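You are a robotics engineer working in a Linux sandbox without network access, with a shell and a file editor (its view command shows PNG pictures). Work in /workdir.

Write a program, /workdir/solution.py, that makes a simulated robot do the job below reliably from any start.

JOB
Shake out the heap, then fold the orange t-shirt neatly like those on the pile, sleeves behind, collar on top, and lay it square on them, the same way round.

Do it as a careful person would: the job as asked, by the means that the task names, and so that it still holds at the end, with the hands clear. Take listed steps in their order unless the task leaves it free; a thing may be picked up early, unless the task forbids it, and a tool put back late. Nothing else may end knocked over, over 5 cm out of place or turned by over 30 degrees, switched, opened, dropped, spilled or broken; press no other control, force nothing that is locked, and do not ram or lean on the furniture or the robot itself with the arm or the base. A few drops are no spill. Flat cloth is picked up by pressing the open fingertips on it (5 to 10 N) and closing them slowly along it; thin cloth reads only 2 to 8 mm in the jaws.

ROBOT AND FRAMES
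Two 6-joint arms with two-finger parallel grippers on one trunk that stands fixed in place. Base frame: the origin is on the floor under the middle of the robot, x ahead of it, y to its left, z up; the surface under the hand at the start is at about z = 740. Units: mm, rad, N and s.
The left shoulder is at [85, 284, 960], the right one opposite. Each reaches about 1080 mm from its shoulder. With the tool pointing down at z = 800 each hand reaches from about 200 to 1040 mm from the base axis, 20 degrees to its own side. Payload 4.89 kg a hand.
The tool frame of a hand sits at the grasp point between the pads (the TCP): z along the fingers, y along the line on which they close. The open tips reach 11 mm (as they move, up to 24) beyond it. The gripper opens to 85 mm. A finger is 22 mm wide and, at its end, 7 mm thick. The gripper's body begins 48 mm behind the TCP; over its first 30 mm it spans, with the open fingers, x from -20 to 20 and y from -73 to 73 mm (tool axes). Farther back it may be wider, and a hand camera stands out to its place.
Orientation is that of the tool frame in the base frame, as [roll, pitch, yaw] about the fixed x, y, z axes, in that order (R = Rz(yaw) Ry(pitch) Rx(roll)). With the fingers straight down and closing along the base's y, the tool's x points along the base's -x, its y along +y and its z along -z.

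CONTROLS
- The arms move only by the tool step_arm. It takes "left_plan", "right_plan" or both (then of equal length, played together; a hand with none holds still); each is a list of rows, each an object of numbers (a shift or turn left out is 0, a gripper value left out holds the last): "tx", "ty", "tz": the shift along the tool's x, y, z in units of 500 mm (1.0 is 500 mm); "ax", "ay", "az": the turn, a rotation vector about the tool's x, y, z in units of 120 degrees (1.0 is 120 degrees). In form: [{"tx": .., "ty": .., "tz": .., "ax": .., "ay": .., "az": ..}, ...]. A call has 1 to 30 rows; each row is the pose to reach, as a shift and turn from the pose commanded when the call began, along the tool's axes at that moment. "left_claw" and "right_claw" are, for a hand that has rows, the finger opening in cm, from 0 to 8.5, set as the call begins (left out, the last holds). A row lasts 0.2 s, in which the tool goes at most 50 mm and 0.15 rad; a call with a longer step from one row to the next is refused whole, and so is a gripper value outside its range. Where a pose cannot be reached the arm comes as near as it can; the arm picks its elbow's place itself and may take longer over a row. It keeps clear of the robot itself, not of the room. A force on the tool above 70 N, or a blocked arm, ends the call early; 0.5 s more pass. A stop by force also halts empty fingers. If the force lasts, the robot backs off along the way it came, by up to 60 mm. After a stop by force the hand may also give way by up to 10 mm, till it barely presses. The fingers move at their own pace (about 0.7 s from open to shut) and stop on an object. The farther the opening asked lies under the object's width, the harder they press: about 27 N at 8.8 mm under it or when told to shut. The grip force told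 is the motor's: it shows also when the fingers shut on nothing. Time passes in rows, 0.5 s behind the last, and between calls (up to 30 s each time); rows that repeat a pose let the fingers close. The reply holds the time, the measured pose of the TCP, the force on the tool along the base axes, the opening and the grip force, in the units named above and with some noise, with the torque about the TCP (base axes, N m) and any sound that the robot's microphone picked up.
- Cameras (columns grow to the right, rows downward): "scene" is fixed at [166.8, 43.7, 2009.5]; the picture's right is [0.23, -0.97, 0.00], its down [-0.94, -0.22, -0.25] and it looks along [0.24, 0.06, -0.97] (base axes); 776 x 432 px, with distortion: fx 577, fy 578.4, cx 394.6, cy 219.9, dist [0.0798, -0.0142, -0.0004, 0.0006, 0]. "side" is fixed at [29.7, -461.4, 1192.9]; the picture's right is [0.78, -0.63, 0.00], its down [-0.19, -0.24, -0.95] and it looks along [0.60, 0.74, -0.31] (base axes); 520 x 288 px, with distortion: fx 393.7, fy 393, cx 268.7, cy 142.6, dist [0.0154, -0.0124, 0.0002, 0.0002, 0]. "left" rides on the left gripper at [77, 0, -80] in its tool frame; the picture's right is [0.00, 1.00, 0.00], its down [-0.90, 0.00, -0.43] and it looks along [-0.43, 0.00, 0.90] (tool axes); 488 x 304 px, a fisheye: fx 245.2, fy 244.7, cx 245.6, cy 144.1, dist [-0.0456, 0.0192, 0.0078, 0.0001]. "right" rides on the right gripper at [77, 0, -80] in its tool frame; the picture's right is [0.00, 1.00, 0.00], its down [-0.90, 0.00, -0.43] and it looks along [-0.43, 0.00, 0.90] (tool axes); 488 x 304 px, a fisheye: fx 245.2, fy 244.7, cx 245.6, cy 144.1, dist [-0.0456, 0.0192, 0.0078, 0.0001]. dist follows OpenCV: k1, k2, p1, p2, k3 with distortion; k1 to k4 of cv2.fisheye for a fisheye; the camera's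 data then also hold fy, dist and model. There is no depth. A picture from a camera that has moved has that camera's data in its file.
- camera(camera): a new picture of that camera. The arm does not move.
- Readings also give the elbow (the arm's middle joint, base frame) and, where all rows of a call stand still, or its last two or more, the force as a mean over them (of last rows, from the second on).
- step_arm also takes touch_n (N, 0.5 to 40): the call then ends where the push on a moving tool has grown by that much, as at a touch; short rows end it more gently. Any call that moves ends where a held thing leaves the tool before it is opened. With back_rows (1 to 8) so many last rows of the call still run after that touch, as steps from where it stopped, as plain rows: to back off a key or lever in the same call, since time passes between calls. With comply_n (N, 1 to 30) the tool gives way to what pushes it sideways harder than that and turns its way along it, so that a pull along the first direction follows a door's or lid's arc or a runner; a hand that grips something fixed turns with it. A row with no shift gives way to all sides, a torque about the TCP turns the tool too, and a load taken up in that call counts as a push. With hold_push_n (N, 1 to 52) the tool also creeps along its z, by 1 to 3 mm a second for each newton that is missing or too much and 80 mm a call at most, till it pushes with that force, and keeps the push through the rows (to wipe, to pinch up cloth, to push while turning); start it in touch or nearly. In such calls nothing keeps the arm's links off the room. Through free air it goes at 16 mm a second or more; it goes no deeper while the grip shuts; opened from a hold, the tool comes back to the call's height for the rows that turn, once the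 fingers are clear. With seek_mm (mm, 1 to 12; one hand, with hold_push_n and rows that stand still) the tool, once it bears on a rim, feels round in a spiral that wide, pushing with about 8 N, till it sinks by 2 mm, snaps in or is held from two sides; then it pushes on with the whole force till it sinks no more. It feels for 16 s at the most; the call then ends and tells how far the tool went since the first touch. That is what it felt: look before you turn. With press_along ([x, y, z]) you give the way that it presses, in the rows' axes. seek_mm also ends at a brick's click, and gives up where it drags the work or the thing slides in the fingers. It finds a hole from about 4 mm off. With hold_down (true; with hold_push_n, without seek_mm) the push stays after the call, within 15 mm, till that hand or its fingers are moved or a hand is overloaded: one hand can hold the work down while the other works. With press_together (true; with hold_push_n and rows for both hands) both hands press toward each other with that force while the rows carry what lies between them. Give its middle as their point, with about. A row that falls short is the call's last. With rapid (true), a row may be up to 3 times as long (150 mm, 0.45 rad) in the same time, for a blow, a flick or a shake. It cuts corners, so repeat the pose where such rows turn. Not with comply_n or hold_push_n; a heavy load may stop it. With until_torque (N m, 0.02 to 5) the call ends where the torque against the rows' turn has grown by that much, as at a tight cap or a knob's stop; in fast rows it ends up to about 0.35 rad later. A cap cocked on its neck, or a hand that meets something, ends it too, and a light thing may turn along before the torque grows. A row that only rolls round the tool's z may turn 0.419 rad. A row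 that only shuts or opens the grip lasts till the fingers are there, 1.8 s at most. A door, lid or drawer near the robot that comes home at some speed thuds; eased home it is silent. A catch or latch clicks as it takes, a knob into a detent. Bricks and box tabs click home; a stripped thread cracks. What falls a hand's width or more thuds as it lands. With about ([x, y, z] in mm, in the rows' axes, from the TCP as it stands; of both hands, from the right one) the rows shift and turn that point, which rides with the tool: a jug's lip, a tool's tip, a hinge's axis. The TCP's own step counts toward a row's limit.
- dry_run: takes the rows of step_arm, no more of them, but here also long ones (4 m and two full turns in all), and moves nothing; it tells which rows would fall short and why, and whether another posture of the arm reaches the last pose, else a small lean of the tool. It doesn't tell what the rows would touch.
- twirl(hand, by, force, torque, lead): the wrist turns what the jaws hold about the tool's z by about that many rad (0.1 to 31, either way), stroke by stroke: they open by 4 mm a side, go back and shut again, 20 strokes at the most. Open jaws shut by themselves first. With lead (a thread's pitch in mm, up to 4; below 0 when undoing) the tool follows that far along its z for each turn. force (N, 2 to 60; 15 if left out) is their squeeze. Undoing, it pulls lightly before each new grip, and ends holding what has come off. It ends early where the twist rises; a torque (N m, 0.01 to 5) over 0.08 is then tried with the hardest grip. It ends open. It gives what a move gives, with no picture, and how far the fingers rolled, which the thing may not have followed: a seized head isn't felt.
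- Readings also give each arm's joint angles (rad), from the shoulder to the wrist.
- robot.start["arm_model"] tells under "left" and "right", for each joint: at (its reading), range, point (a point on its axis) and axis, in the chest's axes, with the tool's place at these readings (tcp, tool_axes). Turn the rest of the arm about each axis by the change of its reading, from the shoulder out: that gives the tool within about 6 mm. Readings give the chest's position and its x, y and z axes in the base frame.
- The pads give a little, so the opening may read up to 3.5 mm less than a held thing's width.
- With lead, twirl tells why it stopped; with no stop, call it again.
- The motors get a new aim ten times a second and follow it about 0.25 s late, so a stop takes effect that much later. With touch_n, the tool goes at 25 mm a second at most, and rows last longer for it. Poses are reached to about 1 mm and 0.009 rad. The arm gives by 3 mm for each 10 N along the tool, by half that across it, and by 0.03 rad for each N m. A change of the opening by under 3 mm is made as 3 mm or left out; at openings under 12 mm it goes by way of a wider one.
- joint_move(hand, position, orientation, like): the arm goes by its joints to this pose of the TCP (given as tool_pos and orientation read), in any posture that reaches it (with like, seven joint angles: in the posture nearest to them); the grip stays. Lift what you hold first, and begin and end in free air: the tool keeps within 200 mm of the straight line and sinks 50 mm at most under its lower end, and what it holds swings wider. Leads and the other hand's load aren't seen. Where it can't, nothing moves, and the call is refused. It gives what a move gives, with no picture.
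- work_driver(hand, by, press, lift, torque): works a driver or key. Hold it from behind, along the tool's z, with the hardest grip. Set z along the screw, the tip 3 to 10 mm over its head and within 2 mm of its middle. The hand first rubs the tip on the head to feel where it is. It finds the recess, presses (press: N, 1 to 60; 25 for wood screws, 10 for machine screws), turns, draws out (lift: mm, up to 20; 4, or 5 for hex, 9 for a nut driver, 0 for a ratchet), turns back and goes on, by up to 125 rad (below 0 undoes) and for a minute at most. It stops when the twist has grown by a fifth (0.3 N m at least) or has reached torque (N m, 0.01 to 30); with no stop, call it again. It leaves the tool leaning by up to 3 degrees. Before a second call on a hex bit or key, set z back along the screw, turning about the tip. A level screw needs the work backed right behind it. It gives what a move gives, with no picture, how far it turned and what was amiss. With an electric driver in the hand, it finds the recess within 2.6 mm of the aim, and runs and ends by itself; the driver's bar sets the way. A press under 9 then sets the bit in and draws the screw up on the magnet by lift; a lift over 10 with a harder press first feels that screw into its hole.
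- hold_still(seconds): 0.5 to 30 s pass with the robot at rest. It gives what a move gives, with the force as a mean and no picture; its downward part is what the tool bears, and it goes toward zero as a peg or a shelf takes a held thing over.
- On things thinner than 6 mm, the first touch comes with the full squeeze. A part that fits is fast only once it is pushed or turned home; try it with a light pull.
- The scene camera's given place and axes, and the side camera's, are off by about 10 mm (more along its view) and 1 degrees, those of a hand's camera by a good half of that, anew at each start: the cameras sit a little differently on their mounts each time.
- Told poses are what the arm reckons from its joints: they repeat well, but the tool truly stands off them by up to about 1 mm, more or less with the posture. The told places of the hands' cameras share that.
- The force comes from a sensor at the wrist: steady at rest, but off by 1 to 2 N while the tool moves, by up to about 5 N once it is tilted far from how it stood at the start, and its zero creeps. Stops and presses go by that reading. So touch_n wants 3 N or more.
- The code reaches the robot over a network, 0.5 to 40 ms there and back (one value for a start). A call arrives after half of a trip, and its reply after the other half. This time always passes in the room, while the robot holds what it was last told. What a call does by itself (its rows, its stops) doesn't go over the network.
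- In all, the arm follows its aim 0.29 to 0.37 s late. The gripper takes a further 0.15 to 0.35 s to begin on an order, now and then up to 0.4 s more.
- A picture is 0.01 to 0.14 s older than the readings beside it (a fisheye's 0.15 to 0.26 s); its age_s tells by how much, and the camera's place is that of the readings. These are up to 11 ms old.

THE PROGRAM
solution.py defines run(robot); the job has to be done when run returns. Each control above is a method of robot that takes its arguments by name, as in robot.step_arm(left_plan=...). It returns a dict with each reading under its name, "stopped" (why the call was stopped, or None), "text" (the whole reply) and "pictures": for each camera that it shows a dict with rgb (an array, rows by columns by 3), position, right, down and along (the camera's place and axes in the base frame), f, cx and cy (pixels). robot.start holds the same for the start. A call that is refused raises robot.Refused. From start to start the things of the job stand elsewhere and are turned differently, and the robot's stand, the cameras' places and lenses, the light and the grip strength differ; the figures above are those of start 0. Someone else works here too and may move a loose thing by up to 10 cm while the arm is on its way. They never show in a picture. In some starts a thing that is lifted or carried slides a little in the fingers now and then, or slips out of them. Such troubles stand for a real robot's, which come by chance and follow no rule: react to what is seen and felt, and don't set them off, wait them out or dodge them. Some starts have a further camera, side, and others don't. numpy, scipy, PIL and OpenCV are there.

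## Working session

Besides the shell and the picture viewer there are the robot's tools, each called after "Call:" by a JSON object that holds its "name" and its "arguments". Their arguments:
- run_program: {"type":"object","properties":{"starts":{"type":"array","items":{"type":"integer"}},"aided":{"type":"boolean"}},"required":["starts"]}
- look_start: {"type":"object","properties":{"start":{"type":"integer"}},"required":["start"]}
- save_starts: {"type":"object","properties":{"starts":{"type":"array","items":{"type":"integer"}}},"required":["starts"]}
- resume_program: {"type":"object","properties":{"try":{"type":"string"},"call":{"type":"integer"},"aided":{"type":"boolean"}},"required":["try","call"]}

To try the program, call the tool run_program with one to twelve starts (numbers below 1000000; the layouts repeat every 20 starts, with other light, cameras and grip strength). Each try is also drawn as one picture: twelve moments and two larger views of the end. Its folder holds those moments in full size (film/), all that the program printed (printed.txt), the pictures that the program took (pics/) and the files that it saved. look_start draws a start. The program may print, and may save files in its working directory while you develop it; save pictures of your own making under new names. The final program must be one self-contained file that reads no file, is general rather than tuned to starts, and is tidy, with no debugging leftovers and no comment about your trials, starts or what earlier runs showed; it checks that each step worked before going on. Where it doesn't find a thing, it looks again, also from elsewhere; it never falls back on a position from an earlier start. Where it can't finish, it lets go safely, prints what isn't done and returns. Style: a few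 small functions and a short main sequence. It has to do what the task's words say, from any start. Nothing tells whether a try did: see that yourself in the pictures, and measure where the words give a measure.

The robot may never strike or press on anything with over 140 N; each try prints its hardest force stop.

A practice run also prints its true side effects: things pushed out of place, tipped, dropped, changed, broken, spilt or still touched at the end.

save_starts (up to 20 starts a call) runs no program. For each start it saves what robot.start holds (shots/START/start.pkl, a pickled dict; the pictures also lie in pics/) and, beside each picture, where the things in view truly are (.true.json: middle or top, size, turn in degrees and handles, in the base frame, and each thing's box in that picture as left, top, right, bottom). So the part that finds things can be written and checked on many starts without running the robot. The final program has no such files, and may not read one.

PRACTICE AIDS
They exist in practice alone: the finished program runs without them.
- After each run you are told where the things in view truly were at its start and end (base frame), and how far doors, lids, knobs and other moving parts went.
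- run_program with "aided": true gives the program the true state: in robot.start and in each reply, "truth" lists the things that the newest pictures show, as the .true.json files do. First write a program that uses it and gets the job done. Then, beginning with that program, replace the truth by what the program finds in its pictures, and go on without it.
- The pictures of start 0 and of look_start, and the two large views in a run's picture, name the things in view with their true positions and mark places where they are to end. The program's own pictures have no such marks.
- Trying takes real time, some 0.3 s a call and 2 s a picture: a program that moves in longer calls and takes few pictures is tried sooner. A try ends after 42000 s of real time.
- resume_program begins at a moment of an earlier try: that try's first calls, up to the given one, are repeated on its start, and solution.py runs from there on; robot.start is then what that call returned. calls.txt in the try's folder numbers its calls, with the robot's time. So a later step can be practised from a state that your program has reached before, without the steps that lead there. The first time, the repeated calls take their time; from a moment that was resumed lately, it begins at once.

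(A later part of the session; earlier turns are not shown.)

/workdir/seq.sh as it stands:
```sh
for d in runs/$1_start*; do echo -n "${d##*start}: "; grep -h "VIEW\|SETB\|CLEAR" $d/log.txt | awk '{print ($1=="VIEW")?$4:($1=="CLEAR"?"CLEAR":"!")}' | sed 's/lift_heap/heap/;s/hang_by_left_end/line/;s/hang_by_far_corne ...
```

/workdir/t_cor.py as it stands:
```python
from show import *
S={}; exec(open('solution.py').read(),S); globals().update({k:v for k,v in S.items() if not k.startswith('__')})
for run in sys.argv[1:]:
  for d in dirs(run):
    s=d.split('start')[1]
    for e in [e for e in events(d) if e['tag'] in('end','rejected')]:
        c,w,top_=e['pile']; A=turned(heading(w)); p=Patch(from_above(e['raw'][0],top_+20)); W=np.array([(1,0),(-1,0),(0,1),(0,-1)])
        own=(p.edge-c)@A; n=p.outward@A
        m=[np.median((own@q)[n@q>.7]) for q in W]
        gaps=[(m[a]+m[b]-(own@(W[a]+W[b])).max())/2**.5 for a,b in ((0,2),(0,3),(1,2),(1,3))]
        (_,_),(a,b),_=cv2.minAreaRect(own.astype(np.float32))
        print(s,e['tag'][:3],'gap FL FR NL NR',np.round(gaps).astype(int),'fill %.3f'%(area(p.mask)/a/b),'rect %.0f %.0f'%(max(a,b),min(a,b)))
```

Call:
{"name": "run_program", "arguments": {"starts": [136,137,138,139,140,141,142,143,144,145,146,147]}}

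```text
start 136: the program ran to its end; ended at 347 s after 219 calls; force stops 0; side effects: none; picture: runs/034_start136/film.png
truly, at the start (base frame, mm): orange t-shirt middle [512.0, 78.0, 770.0], its own corners (two of the hem, then the upper outer ends) [[591.0, 91.0, 742.0], [510.0, 108.0, 744.0], [487.0, 161.0, 741.0], [599.0, 20.0, 741.0]], the middle of its top edge [412.0, 60.0, 749.0], 18% lying open; folded orange t-shirt middle [451.0, -332.0, 800.0], turned -90.0 degrees; folded orange t-shirt middle [456.0, -337.0, 779.0], turned -89.0 degrees; folded orange t-shirt middle [459.0, -333.0, 758.0], turned -91.0 degrees; shirt board middle [456.0, -335.0, 744.0], turned -90.0 degrees
truly, at the end (base frame, mm): orange t-shirt middle [445.0, -327.0, 821.0], its own corners (two of the hem, then the upper outer ends) [[568.0, -267.0, 812.0], [564.0, -356.0, 815.0], [439.0, -309.0, 811.0], [465.0, -357.0, 823.0]], the middle of its top edge [560.0, -344.0, 823.0], 28% lying open; folded orange t-shirt middle [451.0, -329.0, 800.0], turned -90.0 degrees; folded orange t-shirt middle [456.0, -335.0, 779.0], turned -89.0 degrees; folded orange t-shirt middle [459.0, -331.0, 758.0], turned -92.0 degrees; shirt board middle [456.0, -335.0, 744.0], turned -90.0 degrees
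Done: the shirt lies folded on the pile.

start 137: the program ran to its end; ended at 280 s after 182 calls; force stops 0; side effects: none; picture: runs/034_start137/film.png
truly, at the start (base frame, mm): orange t-shirt middle [509.0, 69.0, 770.0], its own corners (two of the hem, then the upper outer ends) [[520.0, -11.0, 742.0], [539.0, 70.0, 744.0], [593.0, 92.0, 741.0], [449.0, -17.0, 741.0]], the middle of its top edge [493.0, 169.0, 749.0], 18% lying open; folded orange t-shirt middle [478.0, -333.0, 800.0], turned -85.0 degrees; folded orange t-shirt middle [485.0, -334.0, 779.0], turned -84.0 degrees; folded orange t-shirt middle [490.0, -330.0, 758.0], turned -87.0 degrees; shirt board middle [483.0, -335.0, 744.0], turned -86.0 degrees
truly, at the end (base frame, mm): orange t-shirt middle [475.0, -336.0, 820.0], its own corners (two of the hem, then the upper outer ends) [[599.0, -284.0, 802.0], [578.0, -368.0, 812.0], [492.0, -323.0, 813.0], [489.0, -372.0, 822.0]], the middle of its top edge [592.0, -315.0, 817.0], 29% lying open; folded orange t-shirt middle [479.0, -332.0, 800.0], turned -85.0 degrees; folded orange t-shirt middle [485.0, -334.0, 779.0], turned -84.0 degrees; folded orange t-shirt middle [490.0, -330.0, 758.0], turned -87.0 degrees; shirt board middle [483.0, -335.0, 744.0], turned -86.0 degrees
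Done: the shirt lies folded on the pile.

start 138: the program ran to its end; ended at 1969 s after 1154 calls; force stops 1, the hardest at 70 N; side effects: none; picture: runs/034_start138/film.png
truly, at the start (base frame, mm): orange t-shirt middle [490.0, 86.0, 772.0], its own corners (two of the hem, then the upper outer ends) [[426.0, 92.0, 741.0], [501.0, 84.0, 741.0], [577.0, 3.0, 741.0], [443.0, 16.0, 741.0]], the middle of its top edge [544.0, -20.0, 743.0], 18% lying open; folded orange t-shirt middle [490.0, -333.0, 800.0], turned -82.0 degrees; folded orange t-shirt middle [497.0, -333.0, 779.0], turned -81.0 degrees; folded orange t-shirt middle [502.0, -327.0, 758.0], turned -84.0 degrees; shirt board middle [495.0, -335.0, 744.0], turned -82.0 degrees
truly, at the end (base frame, mm): orange t-shirt middle [480.0, -333.0, 821.0], its own corners (two of the hem, then the upper outer ends) [[603.0, -250.0, 804.0], [583.0, -325.0, 816.0], [484.0, -321.0, 811.0], [496.0, -357.0, 823.0]], the middle of its top edge [595.0, -321.0, 824.0], 29% lying open; folded orange t-shirt middle [491.0, -331.0, 800.0], turned -83.0 degrees; folded orange t-shirt middle [497.0, -332.0, 779.0], turned -82.0 degrees; folded orange t-shirt middle [502.0, -326.0, 758.0], turned -84.0 degrees; shirt board middle [495.0, -335.0, 744.0], turned -82.0 degrees
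Done: the shirt lies folded on the pile.

start 139: the program ran to its end; ended at 549 s after 323 calls; force stops 0; side effects: none; picture: runs/034_start139/film.png
truly, at the start (base frame, mm): orange t-shirt middle [488.0, 82.0, 772.0], its own corners (two of the hem, then the upper outer ends) [[424.0, 73.0, 741.0], [499.0, 83.0, 741.0], [592.0, 22.0, 741.0], [459.0, 3.0, 741.0]], the middle of its top edge [566.0, -8.0, 743.0], 18% lying open; folded orange t-shirt middle [483.0, -334.0, 800.0], turned -83.0 degrees; folded orange t-shirt middle [489.0, -335.0, 779.0], turned -81.0 degrees; folded orange t-shirt middle [494.0, -329.0, 758.0], turned -84.0 degrees; shirt board middle [488.0, -336.0, 744.0], turned -83.0 degrees
truly, at the end (base frame, mm): orange t-shirt middle [474.0, -336.0, 820.0], its own corners (two of the hem, then the upper outer ends) [[587.0, -255.0, 811.0], [591.0, -337.0, 816.0], [491.0, -304.0, 811.0], [489.0, -365.0, 824.0]], the middle of its top edge [587.0, -322.0, 825.0], 29% lying open; folded orange t-shirt middle [483.0, -334.0, 800.0], turned -83.0 degrees; folded orange t-shirt middle [489.0, -335.0, 779.0], turned -81.0 degrees; folded orange t-shirt middle [494.0, -329.0, 758.0], turned -84.0 degrees; shirt board middle [488.0, -336.0, 744.0], turned -83.0 degrees
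Done: the shirt lies folded on the pile.

start 140: the program ran to its end; ended at 324 s after 196 calls; force stops 0; side effects: none; picture: runs/034_start140/film.png
truly, at the start (base frame, mm): orange t-shirt middle [488.0, 82.0, 772.0], its own corners (two of the hem, then the upper outer ends) [[424.0, 73.0, 741.0], [499.0, 83.0, 741.0], [592.0, 22.0, 741.0], [459.0, 3.0, 741.0]], the middle of its top edge [565.0, -9.0, 743.0], 18% lying open; folded orange t-shirt middle [469.0, -333.0, 800.0], turned -92.0 degrees; folded orange t-shirt middle [471.0, -340.0, 779.0], turned -90.0 degrees; folded orange t-shirt middle [476.0, -336.0, 758.0], turned -93.0 degrees; shirt board middle [473.0, -337.0, 744.0], turned -92.0 degrees
truly, at the end (base frame, mm): orange t-shirt middle [460.0, -331.0, 822.0], its own corners (two of the hem, then the upper outer ends) [[595.0, -295.0, 808.0], [588.0, -366.0, 811.0], [473.0, -311.0, 811.0], [466.0, -359.0, 823.0]], the middle of its top edge [566.0, -335.0, 816.0], 29% lying open; folded orange t-shirt middle [469.0, -333.0, 800.0], turned -92.0 degrees; folded orange t-shirt middle [471.0, -340.0, 779.0], turned -90.0 degrees; folded orange t-shirt middle [476.0, -336.0, 758.0], turned -93.0 degrees; shirt board middle [473.0, -337.0, 744.0], turned -92.0 degrees
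Done: the shirt lies folded on the pile.

start 141: the program ran to its end; ended at 323 s after 199 calls; force stops 0; side effects: none; picture: runs/034_start141/film.png
truly, at the start (base frame, mm): orange t-shirt middle [506.0, 56.0, 772.0], its own corners (two of the hem, then the upper outer ends) [[538.0, 0.0, 741.0], [501.0, 66.0, 741.0], [524.0, 175.0, 741.0], [590.0, 57.0, 741.0]], the middle of its top edge [562.0, 161.0, 743.0], 18% lying open; folded orange t-shirt middle [439.0, -333.0, 800.0], turned -93.0 degrees; folded orange t-shirt middle [441.0, -341.0, 779.0], turned -91.0 degrees; folded orange t-shirt middle [447.0, -337.0, 758.0], turned -94.0 degrees; shirt board middle [444.0, -337.0, 744.0], turned -93.0 degrees
truly, at the end (base frame, mm): orange t-shirt middle [436.0, -330.0, 821.0], its own corners (two of the hem, then the upper outer ends) [[566.0, -294.0, 808.0], [543.0, -345.0, 812.0], [469.0, -305.0, 811.0], [439.0, -339.0, 832.0]], the middle of its top edge [556.0, -327.0, 820.0], 28% lying open; folded orange t-shirt middle [439.0, -333.0, 800.0], turned -92.0 degrees; folded orange t-shirt middle [441.0, -341.0, 779.0], turned -91.0 degrees; folded orange t-shirt middle [447.0, -337.0, 758.0], turned -94.0 degrees; shirt board middle [444.0, -337.0, 744.0], turned -93.0 degrees
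Done: the shirt lies folded on the pile.

start 142: the program ran to its end; ended at 366 s after 230 calls; force stops 0; side effects: none; picture: runs/034_start142/film.png
truly, at the start (base frame, mm): orange t-shirt middle [523.0, 84.0, 772.0], its own corners (two of the hem, then the upper outer ends) [[558.0, 138.0, 741.0], [516.0, 75.0, 741.0], [409.0, 45.0, 741.0], [482.0, 158.0, 741.0]], the middle of its top edge [404.0, 85.0, 743.0], 18% lying open; folded orange t-shirt middle [437.0, -335.0, 800.0], turned -88.0 degrees; folded orange t-shirt middle [443.0, -339.0, 779.0], turned -87.0 degrees; folded orange t-shirt middle [446.0, -334.0, 758.0], turned -90.0 degrees; shirt board middle [441.0, -337.0, 744.0], turned -88.0 degrees
truly, at the end (base frame, mm): orange t-shirt middle [435.0, -335.0, 819.0], its own corners (two of the hem, then the upper outer ends) [[559.0, -280.0, 809.0], [555.0, -389.0, 811.0], [473.0, -313.0, 811.0], [435.0, -361.0, 815.0]], the middle of its top edge [553.0, -320.0, 819.0], 30% lying open; folded orange t-shirt middle [437.0, -334.0, 800.0], turned -88.0 degrees; folded orange t-shirt middle [443.0, -339.0, 779.0], turned -87.0 degrees; folded orange t-shirt middle [446.0, -334.0, 758.0], turned -90.0 degrees; shirt board middle [441.0, -337.0, 744.0], turned -88.0 degrees
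Done: the shirt lies folded on the pile.

start 143: the program ran to its end; ended at 738 s after 456 calls; force stops 0; side effects: none; picture: runs/034_start143/film.png
truly, at the start (base frame, mm): orange t-shirt middle [491.0, 87.0, 772.0], its own corners (two of the hem, then the upper outer ends) [[428.0, 97.0, 741.0], [502.0, 84.0, 741.0], [573.0, -1.0, 741.0], [440.0, 20.0, 741.0]], the middle of its top edge [538.0, -22.0, 743.0], 18% lying open; folded orange t-shirt middle [456.0, -334.0, 800.0], turned -85.0 degrees; folded orange t-shirt middle [462.0, -336.0, 779.0], turned -84.0 degrees; folded orange t-shirt middle [468.0, -332.0, 758.0], turned -87.0 degrees; shirt board middle [461.0, -337.0, 744.0], turned -86.0 degrees
truly, at the end (base frame, mm): orange t-shirt middle [451.0, -337.0, 821.0], its own corners (two of the hem, then the upper outer ends) [[570.0, -261.0, 814.0], [568.0, -364.0, 812.0], [468.0, -308.0, 811.0], [471.0, -350.0, 817.0]], the middle of its top edge [563.0, -330.0, 823.0], 29% lying open; folded orange t-shirt middle [456.0, -334.0, 800.0], turned -85.0 degrees; folded orange t-shirt middle [462.0, -336.0, 779.0], turned -84.0 degrees; folded orange t-shirt middle [468.0, -332.0, 758.0], turned -87.0 degrees; shirt board middle [461.0, -337.0, 744.0], turned -86.0 degrees
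Setback: the fingers caught too little cloth.
Done: the shirt lies folded on the pile.

start 144: the program ran to its end; ended at 773 s after 455 calls; force stops 0; side effects: none; picture: runs/034_start144/film.png
truly, at the start (base frame, mm): orange t-shirt middle [487.0, 80.0, 772.0], its own corners (two of the hem, then the upper outer ends) [[425.0, 65.0, 741.0], [499.0, 82.0, 741.0], [597.0, 30.0, 741.0], [466.0, -1.0, 741.0]], the middle of its top edge [573.0, -3.0, 743.0], 18% lying open; folded orange t-shirt middle [458.0, -334.0, 800.0], turned -91.0 degrees; folded orange t-shirt middle [462.0, -340.0, 779.0], turned -89.0 degrees; folded orange t-shirt middle [466.0, -336.0, 758.0], turned -92.0 degrees; shirt board middle [462.0, -337.0, 744.0], turned -91.0 degrees
truly, at the end (base frame, mm): orange t-shirt middle [452.0, -330.0, 821.0], its own corners (two of the hem, then the upper outer ends) [[581.0, -279.0, 811.0], [564.0, -354.0, 811.0], [488.0, -335.0, 811.0], [468.0, -362.0, 821.0]], the middle of its top edge [569.0, -323.0, 819.0], 30% lying open; folded orange t-shirt middle [458.0, -334.0, 800.0], turned -91.0 degrees; folded orange t-shirt middle [462.0, -340.0, 779.0], turned -89.0 degrees; folded orange t-shirt middle [466.0, -336.0, 758.0], turned -92.0 degrees; shirt board middle [462.0, -337.0, 744.0], turned -91.0 degrees
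Done: the shirt lies folded on the pile.

start 145: the program ran to its end; ended at 450 s after 281 calls; force stops 0; side effects: none; picture: runs/034_start145/film.png
truly, at the start (base frame, mm): orange t-shirt middle [507.0, 68.0, 770.0], its own corners (two of the hem, then the upper outer ends) [[492.0, -11.0, 742.0], [536.0, 60.0, 744.0], [593.0, 63.0, 741.0], [422.0, 7.0, 741.0]], the middle of its top edge [524.0, 168.0, 749.0], 18% lying open; folded orange t-shirt middle [438.0, -334.0, 800.0], turned -89.0 degrees; folded orange t-shirt middle [444.0, -339.0, 779.0], turned -88.0 degrees; folded orange t-shirt middle [446.0, -335.0, 758.0], turned -90.0 degrees; shirt board middle [443.0, -337.0, 744.0], turned -89.0 degrees
truly, at the end (base frame, mm): orange t-shirt middle [433.0, -331.0, 820.0], its own corners (two of the hem, then the upper outer ends) [[558.0, -294.0, 814.0], [556.0, -364.0, 812.0], [448.0, -302.0, 818.0], [439.0, -357.0, 822.0]], the middle of its top edge [543.0, -329.0, 816.0], 29% lying open; folded orange t-shirt middle [438.0, -334.0, 800.0], turned -89.0 degrees; folded orange t-shirt middle [445.0, -339.0, 779.0], turned -88.0 degrees; folded orange t-shirt middle [446.0, -335.0, 758.0], turned -90.0 degrees; shirt board middle [443.0, -337.0, 744.0], turned -89.0 degrees
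Done: the shirt lies folded on the pile.

start 146: the program ran to its end; ended at 1203 s after 688 calls; force stops 0; side effects: none; picture: runs/034_start146/film.png
truly, at the start (base frame, mm): orange t-shirt middle [500.0, 77.0, 770.0], its own corners (two of the hem, then the upper outer ends) [[438.0, 128.0, 742.0], [478.0, 56.0, 744.0], [454.0, 4.0, 741.0], [486.0, 181.0, 741.0]], the middle of its top edge [579.0, 15.0, 749.0], 18% lying open; folded orange t-shirt middle [440.0, -334.0, 800.0], turned -87.0 degrees; folded orange t-shirt middle [447.0, -337.0, 779.0], turned -86.0 degrees; folded orange t-shirt middle [451.0, -333.0, 758.0], turned -89.0 degrees; shirt board middle [445.0, -336.0, 744.0], turned -87.0 degrees
truly, at the end (base frame, mm): orange t-shirt middle [433.0, -327.0, 820.0], its own corners (two of the hem, then the upper outer ends) [[541.0, -286.0, 811.0], [565.0, -391.0, 805.0], [450.0, -310.0, 811.0], [416.0, -313.0, 825.0]], the middle of its top edge [557.0, -319.0, 818.0], 30% lying open; folded orange t-shirt middle [440.0, -333.0, 800.0], turned -87.0 degrees; folded orange t-shirt middle [447.0, -337.0, 779.0], turned -86.0 degrees; folded orange t-shirt middle [451.0, -332.0, 758.0], turned -89.0 degrees; shirt board middle [445.0, -336.0, 744.0], turned -87.0 degrees
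Setback: the fingers caught too little cloth.
Setback: the fingers caught too little cloth.
Done: the shirt lies folded on the pile.

start 147: the program ran to its end; ended at 339 s after 212 calls; force stops 0; side effects: none; picture: runs/034_start147/film.png
truly, at the start (base frame, mm): orange t-shirt middle [495.0, 90.0, 772.0], its own corners (two of the hem, then the upper outer ends) [[437.0, 119.0, 741.0], [505.0, 85.0, 741.0], [548.0, -17.0, 741.0], [427.0, 41.0, 741.0]], the middle of its top edge [509.0, -27.0, 743.0], 18% lying open; folded orange t-shirt middle [472.0, -333.0, 800.0], turned -97.0 degrees; folded orange t-shirt middle [473.0, -344.0, 779.0], turned -96.0 degrees; folded orange t-shirt middle [479.0, -341.0, 758.0], turned -98.0 degrees; shirt board middle [476.0, -337.0, 744.0], turned -97.0 degrees
truly, at the end (base frame, mm): orange t-shirt middle [467.0, -331.0, 821.0], its own corners (two of the hem, then the upper outer ends) [[590.0, -299.0, 812.0], [567.0, -373.0, 812.0], [486.0, -288.0, 811.0], [493.0, -351.0, 817.0]], the middle of its top edge [591.0, -360.0, 817.0], 29% lying open; folded orange t-shirt middle [472.0, -333.0, 800.0], turned -97.0 degrees; folded orange t-shirt middle [473.0, -344.0, 779.0], turned -96.0 degrees; folded orange t-shirt middle [479.0, -341.0, 758.0], turned -98.0 degrees; shirt board middle [476.0, -337.0, 744.0], turned -97.0 degrees
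Setback: the fingers caught too little cloth.
Done: the shirt lies folded on the pile.
```

```bash
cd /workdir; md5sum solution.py
cat > truth_034.txt <<'EOF'
136 451 -329 -90
137 479 -332 -85
138 491 -331 -83
139 483 -334 -83
140 469 -333 -92
141 439 -333 -92
142 437 -334 -88
143 456 -334 -85
144 458 -334 -91
145 438 -334 -89
146 440 -333 -87
147 472 -333 -97
EOF
for d in runs/034_start*; do echo -n "$(ls $d/pics | wc -l) "; done; echo
for s in 136,137,139,140 138 141,142,143,145 144,146,147; do python recon.py 034 $s & done; wait; sh seq.sh 034; python fin.py 034 end,rejected
```

```text
c9fc5a2799d3fb2f949d7f1b0f9e207d  solution.py
78 70 312 106 74 74 82 138 136 94 194 76 
136: heap line pair SH HEM SH HEM HALF Z 
137: heap line pair SH HEM HALF Z 
138: heap line line pair SH HEM HALF Z CLEAR heap line line heap line pair far line pair SH far line SH far line pair SH HEM SH HEM SH HEM far line pair far pair SH HEM SH HALF Z CLEAR heap line pair SH HEM HALF Z CLEAR heap line line pair SH HEM SH HEM HALF Z 
139: heap line line pair far pair far line line pair SH HEM SH HEM HALF Z 
140: heap line line pair SH HEM HALF Z 
141: heap line line pair SH HEM HALF Z 
142: heap line pair far line pair SH HEM HALF Z 
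143: heap line line line pair HEM SH HEM HALF Z CLEAR heap line pair far pair SH HEM HALF Z Z 
144: heap line line pair far pair SH HEM SH HALF Z CLEAR heap line pair SH HEM SH HEM HALF Z 
145: heap line pair far pair SH HEM SH HEM SH HEM HALF Z 
146: heap line line line pair far line line line pair far pair SH HEM HEM SH HEM SH far pair far pair SH HEM HALF Z CLEAR heap line line pair HEM SH HEM HALF Z 
147: heap line pair SH HEM HALF Z Z 
136 end far/near/left/right [1, 0, -5, -5] own pile off [-1. -5.]
137 end far/near/left/right [-2, -4, -3, 8] own pile off [-2. -5.]
138 rejected far/near/left/right [-1, 3, -5, 7] own pile off [-3. -6.]
138 rejected far/near/left/right [-2, -2, 2, 7] own pile off [-2. -6.]
138 rejected far/near/left/right [-11, 5, 1, 18] own pile off [-4. -6.]
138 end far/near/left/right [-2, 7, 0, 2] own pile off [-1. -3.]
139 end far/near/left/right [-3, 6, 0, 6] own pile off [-2. -2.]
140 end far/near/left/right [2, 2, 1, -1] own pile off [-1. -2.]
141 end far/near/left/right [7, -5, 0, -6] own pile off [-0. -3.]
142 end far/near/left/right [11, -2, 2, 12] own pile off [-2. -4.]
143 rejected far/near/left/right [3, 1, 0, 15] own pile off [-3. -5.]
143 end far/near/left/right [4, 2, 0, 12] own pile off [-4. -5.]
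144 rejected far/near/left/right [8, 3, 15, 8] own pile off [-2. -3.]
144 end far/near/left/right [8, 2, 9, 1] own pile off [-2. -1.]
145 end far/near/left/right [4, -2, 1, 0] own pile off [-3. -2.]
146 rejected far/near/left/right [8, -1, 1, 3] own pile off [ 0. -1.]
146 end far/near/left/right [7, 3, 12, 4] own pile off [1. 0.]
147 end far/near/left/right [10, 2, 2, 2] own pile off [-5. -2.]
```

```bash
cd /workdir; head -5 runs/034_start138/calls.txt | cut -c1-250; grep -n -i "force\|stop\|block" runs/034_start138/calls.txt | cut -c1-300 | head; cat runs/034_start138/printed.txt
```

```text
1 1.4 s step_arm
2 1.4 s camera
3 2.6 s step_arm
4 2.6 s camera
5 4.3 s step_arm
Done: the shirt lies folded on the pile.
```

View /workdir/view/l.png

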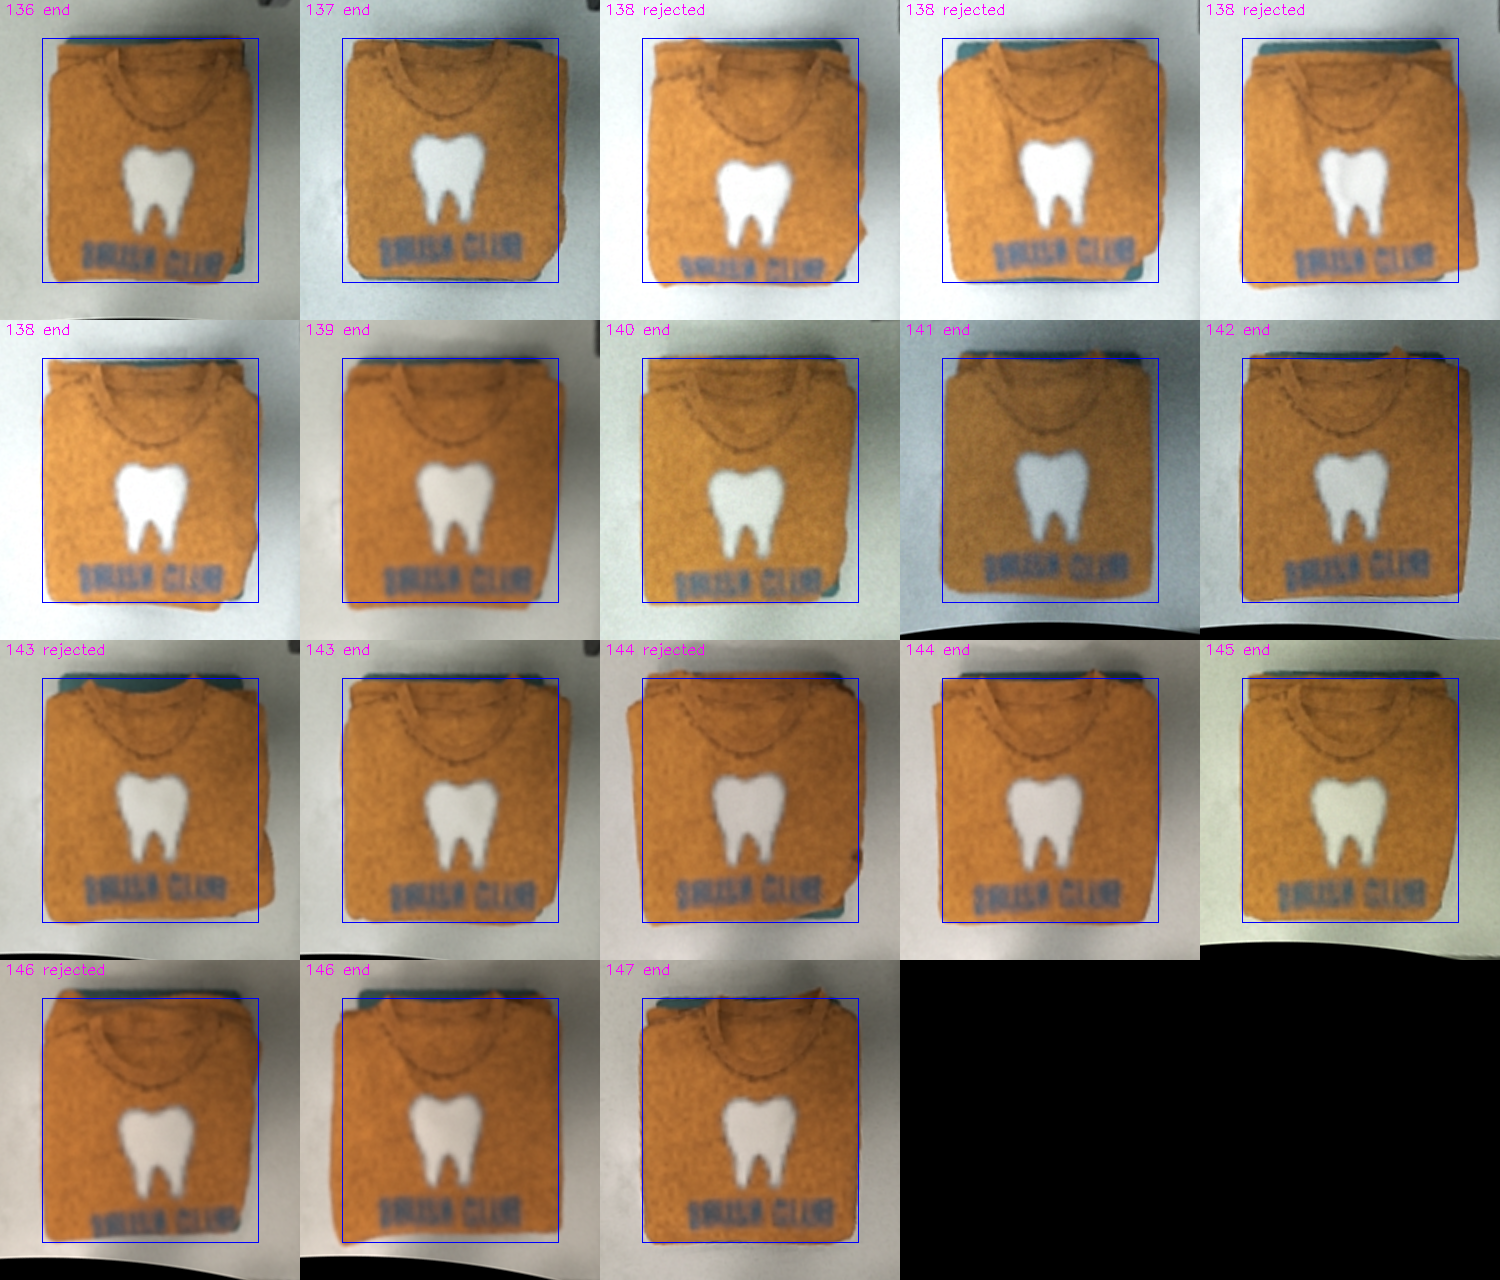

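```bash
cd /workdir; python t_lim.py 034; python t_cor.py 034; python t_col.py 034; awk '{print NF}' runs/034_start138/calls.txt | sort | uniq -c; cat runs/034_start138/log.txt | cut -c1-110
```

```text
136 end jut   9   4   2   6 | own  13   9   8  -3 | true   4   2  -4  -4 | top 798
137 end jut   6   1   2   3 | own   9   3   9  10 | true  -1  -2  -2  10 | top 804
138 rej jut  10  24   4   6 | own  12   8   7   9 | true  -1   3  -5   8 | top 805
138 rej jut   9   3   5   4 | own   9   3  14   9 | true  -1  -1   4   8 | top 805
138 rej jut   3   6   4   9 | own   3   9  14  20 | true -11   6   3  19 | top 805
138 end jut   5   8   2   6 | own   8  15   9   7 | true  -2   8   1   3 | top 805
139 end jut   4   3   1   6 | own   7  12   6   9 | true  -3   7   1   8 | top 806
140 end jut   2   5   3  11 | own  10  10  10   3 | true   2   3   2   0 | top 804
141 end jut   9   4   2   2 | own  17   5  10   0 | true   7  -4   2  -4 | top 803
142 end jut  12   7   2   2 | own  20   5  12  13 | true  10  -2   3  13 | top 807
143 rej jut  14   6   1   8 | own  14   7   9  18 | true   3   1   1  16 | top 805
143 end jut   8   2   4   5 | own  16   5  11  12 | true   3   3   1  14 | top 805
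144 rej jut   2   4  11   3 | own  14   7  23   7 | true   6   1  15   6 | top 812
144 end jut   9   2   7   2 | own  14   5  15   3 | true   5   0   9   0 | top 812
145 end jut   2   2   2   3 | own  12   4  10   4 | true   5   0   3   3 | top 803
146 rej jut   4  28   2   8 | own  12   7   8   5 | true   7  -1   2   2 | top 806
146 end jut   9  13   2   3 | own  13  11  17  10 | true   7   2  13   4 | top 806
147 end jut  11   3   3   2 | own  21   5  11   4 | true  10   3   4   4 | top 803
own-true [9.7 5.6 8.3 1.6] [2.1 2.1 2.3 1.7]
14.5 22 accept 0.83 worst true overhang [13. 14. 16. 19.]
12.5 20 accept 0.61 worst true overhang [ 9. 10. 14. 19.]
12 19 accept 0.56 worst true overhang [ 8.  9. 10. 14.]
11.5 18 accept 0.56 worst true overhang [ 8.  9. 10. 14.]
12 17 accept 0.56 worst true overhang [ 8.  9. 10. 14.]
136 end gap FL FR NL NR [ 9  1  5 17] fill 0.902 rect 250 208
137 end gap FL FR NL NR [ 5 10 13 22] fill 0.936 rect 239 223
138 rej gap FL FR NL NR [ 3 16 -9  6] fill 0.860 rect 247 217
138 rej gap FL FR NL NR [16 12  9 26] fill 0.880 rect 240 226
138 rej gap FL FR NL NR [13 14  3  7] fill 0.918 rect 236 234
138 end gap FL FR NL NR [ 4 13 10 19] fill 0.919 rect 248 219
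139 end gap FL FR NL NR [10 11  6 22] fill 0.926 rect 248 223
140 end gap FL FR NL NR [ 6  7  4 21] fill 0.860 rect 249 217
141 end gap FL FR NL NR [11 14  8  7] fill 0.925 rect 248 211
142 end gap FL FR NL NR [ 6 11  2 10] fill 0.919 rect 248 233
143 rej gap FL FR NL NR [11 12  5 10] fill 0.911 rect 243 232
143 end gap FL FR NL NR [ 8 10  9 24] fill 0.910 rect 251 229
144 rej gap FL FR NL NR [12 21  8 27] fill 0.903 rect 250 236
144 end gap FL FR NL NR [ 5 14  6 14] fill 0.924 rect 250 224
145 end gap FL FR NL NR [ 6 11  7 20] fill 0.949 rect 248 220
146 rej gap FL FR NL NR [ 10  11 -12  10] fill 0.857 rect 250 218
146 end gap FL FR NL NR [18 10  0  5] fill 0.909 rect 246 238
147 end gap FL FR NL NR [13 15  9 11] fill 0.923 rect 257 223
136 end emblem  -24   -3 up -26.7 collar [ 65. -47.] dark>.1    0 >.15    0 >.2    0 size [229. 203.]
137 end emblem   -9    7 up  -3.2 collar [91.  2.] dark>.1    0 >.15    0 >.2    0 size [227. 203.]
138 rej emblem  -33    3 up   nan collar [nan nan] dark>.1    0 >.15    0 >.2    0 size [226. 203.]
138 rej emblem  -13   -1 up -19.7 collar [ 81. -34.] dark>.1    0 >.15    0 >.2    0 size [228. 203.]
138 rej emblem  -20    1 up   0.0 collar [80.  1.] dark>.1    0 >.15    0 >.2    0 size [227. 203.]
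138 end emblem  -20    3 up  -5.6 collar [80. -7.] dark>.1    0 >.15    0 >.2    0 size [227. 203.]
139 end emblem  -18   -3 up  -5.3 collar [ 82. -12.] dark>.1    0 >.15    0 >.2    0 size [231. 207.]
140 end emblem  -25    6 up   nan collar [nan nan] dark>.1    0 >.15    0 >.2    0 size [229. 205.]
141 end emblem  -10   -0 up   0.4 collar [90.  1.] dark>.1    0 >.15    0 >.2    0 size [226. 201.]
142 end emblem   -7    3 up  -1.0 collar [93.  1.] dark>.1    0 >.15    0 >.2    0 size [229. 205.]
143 rej emblem   -7    2 up  -5.8 collar [92. -8.] dark>.1    0 >.15    0 >.2    0 size [230. 206.]
143 end emblem  -13   -7 up  -3.7 collar [ 87. -13.] dark>.1    0 >.15    0 >.2    0 size [230. 206.]
144 rej emblem   -9    5 up  -6.6 collar [90. -6.] dark>.1   48 >.15   36 >.2   24 size [231. 206.]
144 end emblem  -12    7 up  -5.5 collar [87. -2.] dark>.1    0 >.15    0 >.2    0 size [232. 207.]
145 end emblem  -12    3 up  -5.0 collar [87. -5.] dark>.1    0 >.15    0 >.2    0 size [232. 206.]
146 rej emblem  -24   -6 up   nan collar [nan nan] dark>.1   16 >.15    4 >.2    0 size [231. 206.]
146 end emblem  -14    5 up  -3.8 collar [86. -2.] dark>.1    0 >.15    0 >.2    0 size [232. 206.]
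147 end emblem  -10   -6 up  -5.0 collar [ 90. -14.] dark>.1    0 >.15    0 >.2    0 size [233. 209.]
   1154 4
VIEW 1 t28 lift_heap c0 s0 l0 d0 h0 A30 P0.0 L200 turn-163 call29 +14
VIEW 2 t61 hang_by_left_end c32 s0 l0 d0 h0 A45 P0.0 L316 turn-21 call46 +15
VIEW 3 t99 hang_by_left_end c30 s37 l0 d0 h0 A62 P0.0 L367 turn-3 call64 +16
VIEW 4 t131 spread_by_ends c93 s51 l13 d0 h0 A71 P0.0 L475 turn-40 call82 +20
VIEW 5 t168 lay_by_shoulders c92 s91 l35 d0 h0 A111 P8.3 L508 turn-40 call104 +18
VIEW 6 t210 lay_by_hem c86 s63 l0 d84 h90 A143 P8.4 L490 turn-0 call124 +18
VIEW 7 t239 fold_in_half c91 s70 l0 d78 h86 A150 P8.6 L491 turn-0 call144 +14
VIEW 8 t270 fold_onto_pile c0 s0 l7 d0 h0 A90 P8.9 L391 turn-25 call160 +10
CLEAR
VIEW 10 t394 lift_heap c0 s0 l0 d0 h0 A29 P1.8 L179 turn-75 call246 +12
VIEW 11 t419 hang_by_left_end c0 s0 l0 d0 h0 A40 P2.1 L225 turn135 call261 +13
VIEW 12 t447 hang_by_left_end c50 s0 l0 d0 h0 A57 P0.0 L290 turn101 call276 +13
VIEW 13 t476 lift_heap c0 s0 l0 d0 h0 A42 P0.0 L235 turn-0 call291 +12
VIEW 14 t502 hang_by_left_end c0 s5 l10 d0 h0 A49 P4.4 L350 turn152 call305 +13
VIEW 15 t530 spread_by_ends c50 s57 l15 d0 h0 A64 P0.0 L466 turn-32 call320 +16
VIEW 16 t563 hang_by_far_corner c0 s73 l4 d0 h0 A73 P0.0 L488 turn-147 call338 +13
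VIEW 17 t593 hang_by_left_end c34 s39 l46 d0 h0 A66 P0.0 L452 turn-39 call353 +13
VIEW 18 t622 spread_by_ends c2 s0 l0 d0 h0 A57 P0.0 L466 turn114 call368 +16
VIEW 19 t655 lay_by_shoulders c29 s92 l22 d0 h0 A76 P0.0 L499 turn157 call386 +19
VIEW 20 t694 hang_by_far_corner c0 s21 l0 d0 h0 A83 P4.4 L354 turn139 call407 +13
VIEW 21 t720 hang_by_left_end c18 s46 l13 d0 h0 A69 P0.0 L428 turn139 call422 +13
VIEW 22 t747 lay_by_shoulders c53 s73 l3 d0 h0 A76 P2.2 L500 turn157 call437 +19
VIEW 23 t782 hang_by_far_corner c43 s0 l0 d1 h0 A106 P7.4 L393 turn-53 call458 +13
VIEW 24 t808 hang_by_left_end c12 s0 l0 d0 h0 A43 P0.0 L320 turn-51 call473 +12
VIEW 25 t834 spread_by_ends c38 s3 l32 d0 h0 A76 P0.5 L497 turn-39 call487 +16
VIEW 26 t868 lay_by_shoulders c90 s92 l16 d0 h0 A106 P6.4 L515 turn46 call505 +16
VIEW 27 t905 lay_by_hem c47 s69 l2 d74 h89 A143 P7.9 L475 turn-2 call523 +15
VIEW 28 t941 lay_by_shoulders c25 s75 l2 d65 h79 A150 P7.6 L488 turn2 call540 +16
VIEW 29 t976 lay_by_hem c14 s45 l0 d73 h87 A138 P8.0 L481 turn-2 call558 +16
VIEW 30 t1014 lay_by_shoulders c12 s72 l19 d58 h76 A148 P7.0 L480 turn1 call576 +16
VIEW 31 t1049 lay_by_hem c6 s45 l0 d81 h89 A132 P7.9 L484 turn-2 call594 +15
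VIEW 32 t1080 hang_by_far_corner c14 s46 l0 d48 h73 A138 P7.8 L485 turn0 call611 +13
VIEW 33 t1106 hang_by_left_end c1 s88 l7 d0 h0 A62 P0.0 L417 turn150 call626 +12
VIEW 34 t1130 spread_by_ends c0 s0 l22 d0 h0 A52 P0.0 L458 turn142 call640 +16
VIEW 35 t1167 hang_by_far_corner c0 s0 l0 d0 h32 A84 P0.0 L488 turn-68 call658 +12
VIEW 36 t1191 spread_by_ends c0 s76 l17 d0 h0 A69 P0.0 L491 turn-60 call672 +16
VIEW 37 t1226 lay_by_shoulders c67 s75 l19 d0 h0 A108 P0.0 L526 turn135 call690 +19
VIEW 38 t1260 lay_by_hem c0 s0 l0 d78 h84 A127 P6.2 L438 turn88 call711 +15
VIEW 39 t1295 lay_by_shoulders c82 s95 l21 d51 h74 A158 P8.7 L483 turn1 call728 +16
VIEW 40 t1316 fold_in_half c76 s67 l0 d73 h91 A150 P8.4 L480 turn1 call746 +12
VIEW 41 t1330 fold_onto_pile c81 s74 l7 d0 h0 A84 P8.8 L399 turn2 call760 +9
CLEAR
VIEW 43 t1461 lift_heap c0 s0 l0 d0 h0 A27 P2.5 L172 turn-148 call841 +11
VIEW 44 t1487 hang_by_left_end c29 s0 l0 d0 h0 A44 P0.1 L297 turn110 call854 +12
VIEW 45 t1514 spread_by_ends c0 s0 l0 d0 h0 A72 P0.0 L469 turn-149 call868 +16
VIEW 46 t1542 lay_by_shoulders c92 s95 l23 d0 h0 A115 P8.0 L516 turn40 call886 +15
VIEW 47 t1572 lay_by_hem c74 s73 l0 d67 h90 A147 P8.0 L485 turn1 call903 +15
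VIEW 48 t1592 fold_in_half c86 s85 l18 d88 h93 A157 P8.2 L489 turn3 call920 +13
VIEW 49 t1607 fold_onto_pile c48 s45 l6 d0 h0 A86 P8.6 L376 turn10 call935 +9
CLEAR
VIEW 51 t1749 lift_heap c0 s0 l0 d0 h0 A28 P2.9 L187 turn-125 call1015 +11
VIEW 52 t1770 hang_by_left_end c0 s0 l0 d0 h0 A43 P2.5 L246 turn131 call1028 +13
VIEW 53 t1795 hang_by_left_end c44 s6 l0 d0 h0 A52 P0.0 L368 turn-7 call1043 +12
VIEW 54 t1821 spread_by_ends c79 s71 l13 d0 h0 A65 P0.0 L456 turn-26 call1057 +15
VIEW 55 t1850 lay_by_shoulders c27 s76 l10 d0 h0 A91 P1.5 L505 turn-42 call1074 +16
VIEW 56 t1882 lay_by_hem c6 s58 l0 d81 h86 A142 P8.0 L492 turn2 call1092 +15
VIEW 57 t1912 lay_by_shoulders c69 s88 l30 d76 h84 A162 P8.5 L507 turn-2 call1109 +15
VIEW 58 t1938 lay_by_hem c65 s60 l0 d92 h93 A149 P8.0 L495 turn-1 call1126 +16
VIEW 59 t1961 fold_in_half c88 s79 l14 d83 h91 A162 P8.7 L512 turn0 call1144 +12
VIEW 60 t0 fold_onto_pile c56 s9 l18 d0 h0 A93 P8.7 L399 turn4 call1158 +9
```

```bash
cd /workdir; ls runs/034_start138 runs/034_start138/film; ls runs/034_start138/pics | head -12; cat runs/034_start138/pics/$(ls runs/034_start138/pics | grep right.json | sed -n 20p) | head -c 900; echo; sed -n 140,250p runs/034_start138/calls.txt | awk '{printf "%s:%s%s ",$1,$2,($4=="camera"?"C":"")}'; echo; tail -3 runs/034_start138/calls.txt; ls runs/034_start138/pics | sort -n | tail -3
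```

```text
runs/034_start138:
calls.txt
ev.pkl
film
film.png
log.txt
pics
printed.txt
solution.py

runs/034_start138/film:
00_0s.png
01_53s.png
02_103s.png
03_189s.png
04_298s.png
05_468s.png
06_678s.png
07_839s.png
08_1036s.png
09_1345s.png
10_1657s.png
11_1969s.png
000_left.json
000_left.png
000_right.json
000_right.png
000_scene.json
000_scene.png
000_side.json
000_side.png
002_right.json
002_right.png
004_right.json
004_right.png
{"position": [561.3, 88.2, 1180.4], "right": [-0.0006, 1.0, 0.0024], "down": [0.9017, -0.0006, 0.4324], "along": [0.4324, 0.0025, -0.9017], "f": 245.2, "cx": 245.6, "cy": 144.1, "fy": 244.7, "dist": [-0.0456, 0.0192, 0.0078, 0.0001], "model": "fisheye", "age_s": 0.243}
140:234.4 141:234.4C 142:235.3 143:237.5 144:239.4 145:240.5 146:241.5 147:247.1 148:249.7 149:253.9 150:256.5 151:257.6 152:258.4 153:260.5 154:262.4 155:264.8 156:266.2 157:267.0 158:268.4 159:269.7 160:270.5 161:271.9 162:273.3 163:274.1 164:275.8 165:277.2 166:278.0 167:279.4 168:280.8 169:281.6 170:282.9 171:284.2 172:285.0 173:286.4 174:287.6 175:288.4 176:289.6 177:290.9 178:291.7 179:292.9 180:294.3 181:295.1 182:296.4 183:297.7 184:298.5 185:299.4 186:301.6 187:301.6C 188:302.8 189:302.8C 190:304.2 191:304.2C 192:305.6 193:305.6C 194:307.2 195:307.2C 196:308.5 197:308.5C 198:310.5 199:313.6 200:314.6 201:316.0 202:317.4 203:318.3 204:321.7 205:323.5 206:325.1 207:325.9 208:327.8 209:327.9C 210:329.2 211:329.2C 212:330.9 213:333.0 214:334.6 215:335.8 216:337.9 217:340.3 218:343.9 219:346.0 220:346.8 221:349.6 222:349.6C 223:351.0 224:351.0C 225:352.7 226:355.3 227:356.3 228:357.3 229:362.9 230:365.0 231:367.4 232:371.1 233:372.3 234:373.1 235:375.2 236:375.3C 237:376.6 238:376.6C 239:379.1 240:381.7 241:382.6 242:383.6 243:385.6 244:387.6 245:390.0 246:393.6 247:395.0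 248:395.9 249:398.9 250:398.9C 
1152 1966.6 s step_arm
1153 1966.7 s camera
1154 1968.5 s step_arm
1220_right.png
1222_right.json
1222_right.png
```

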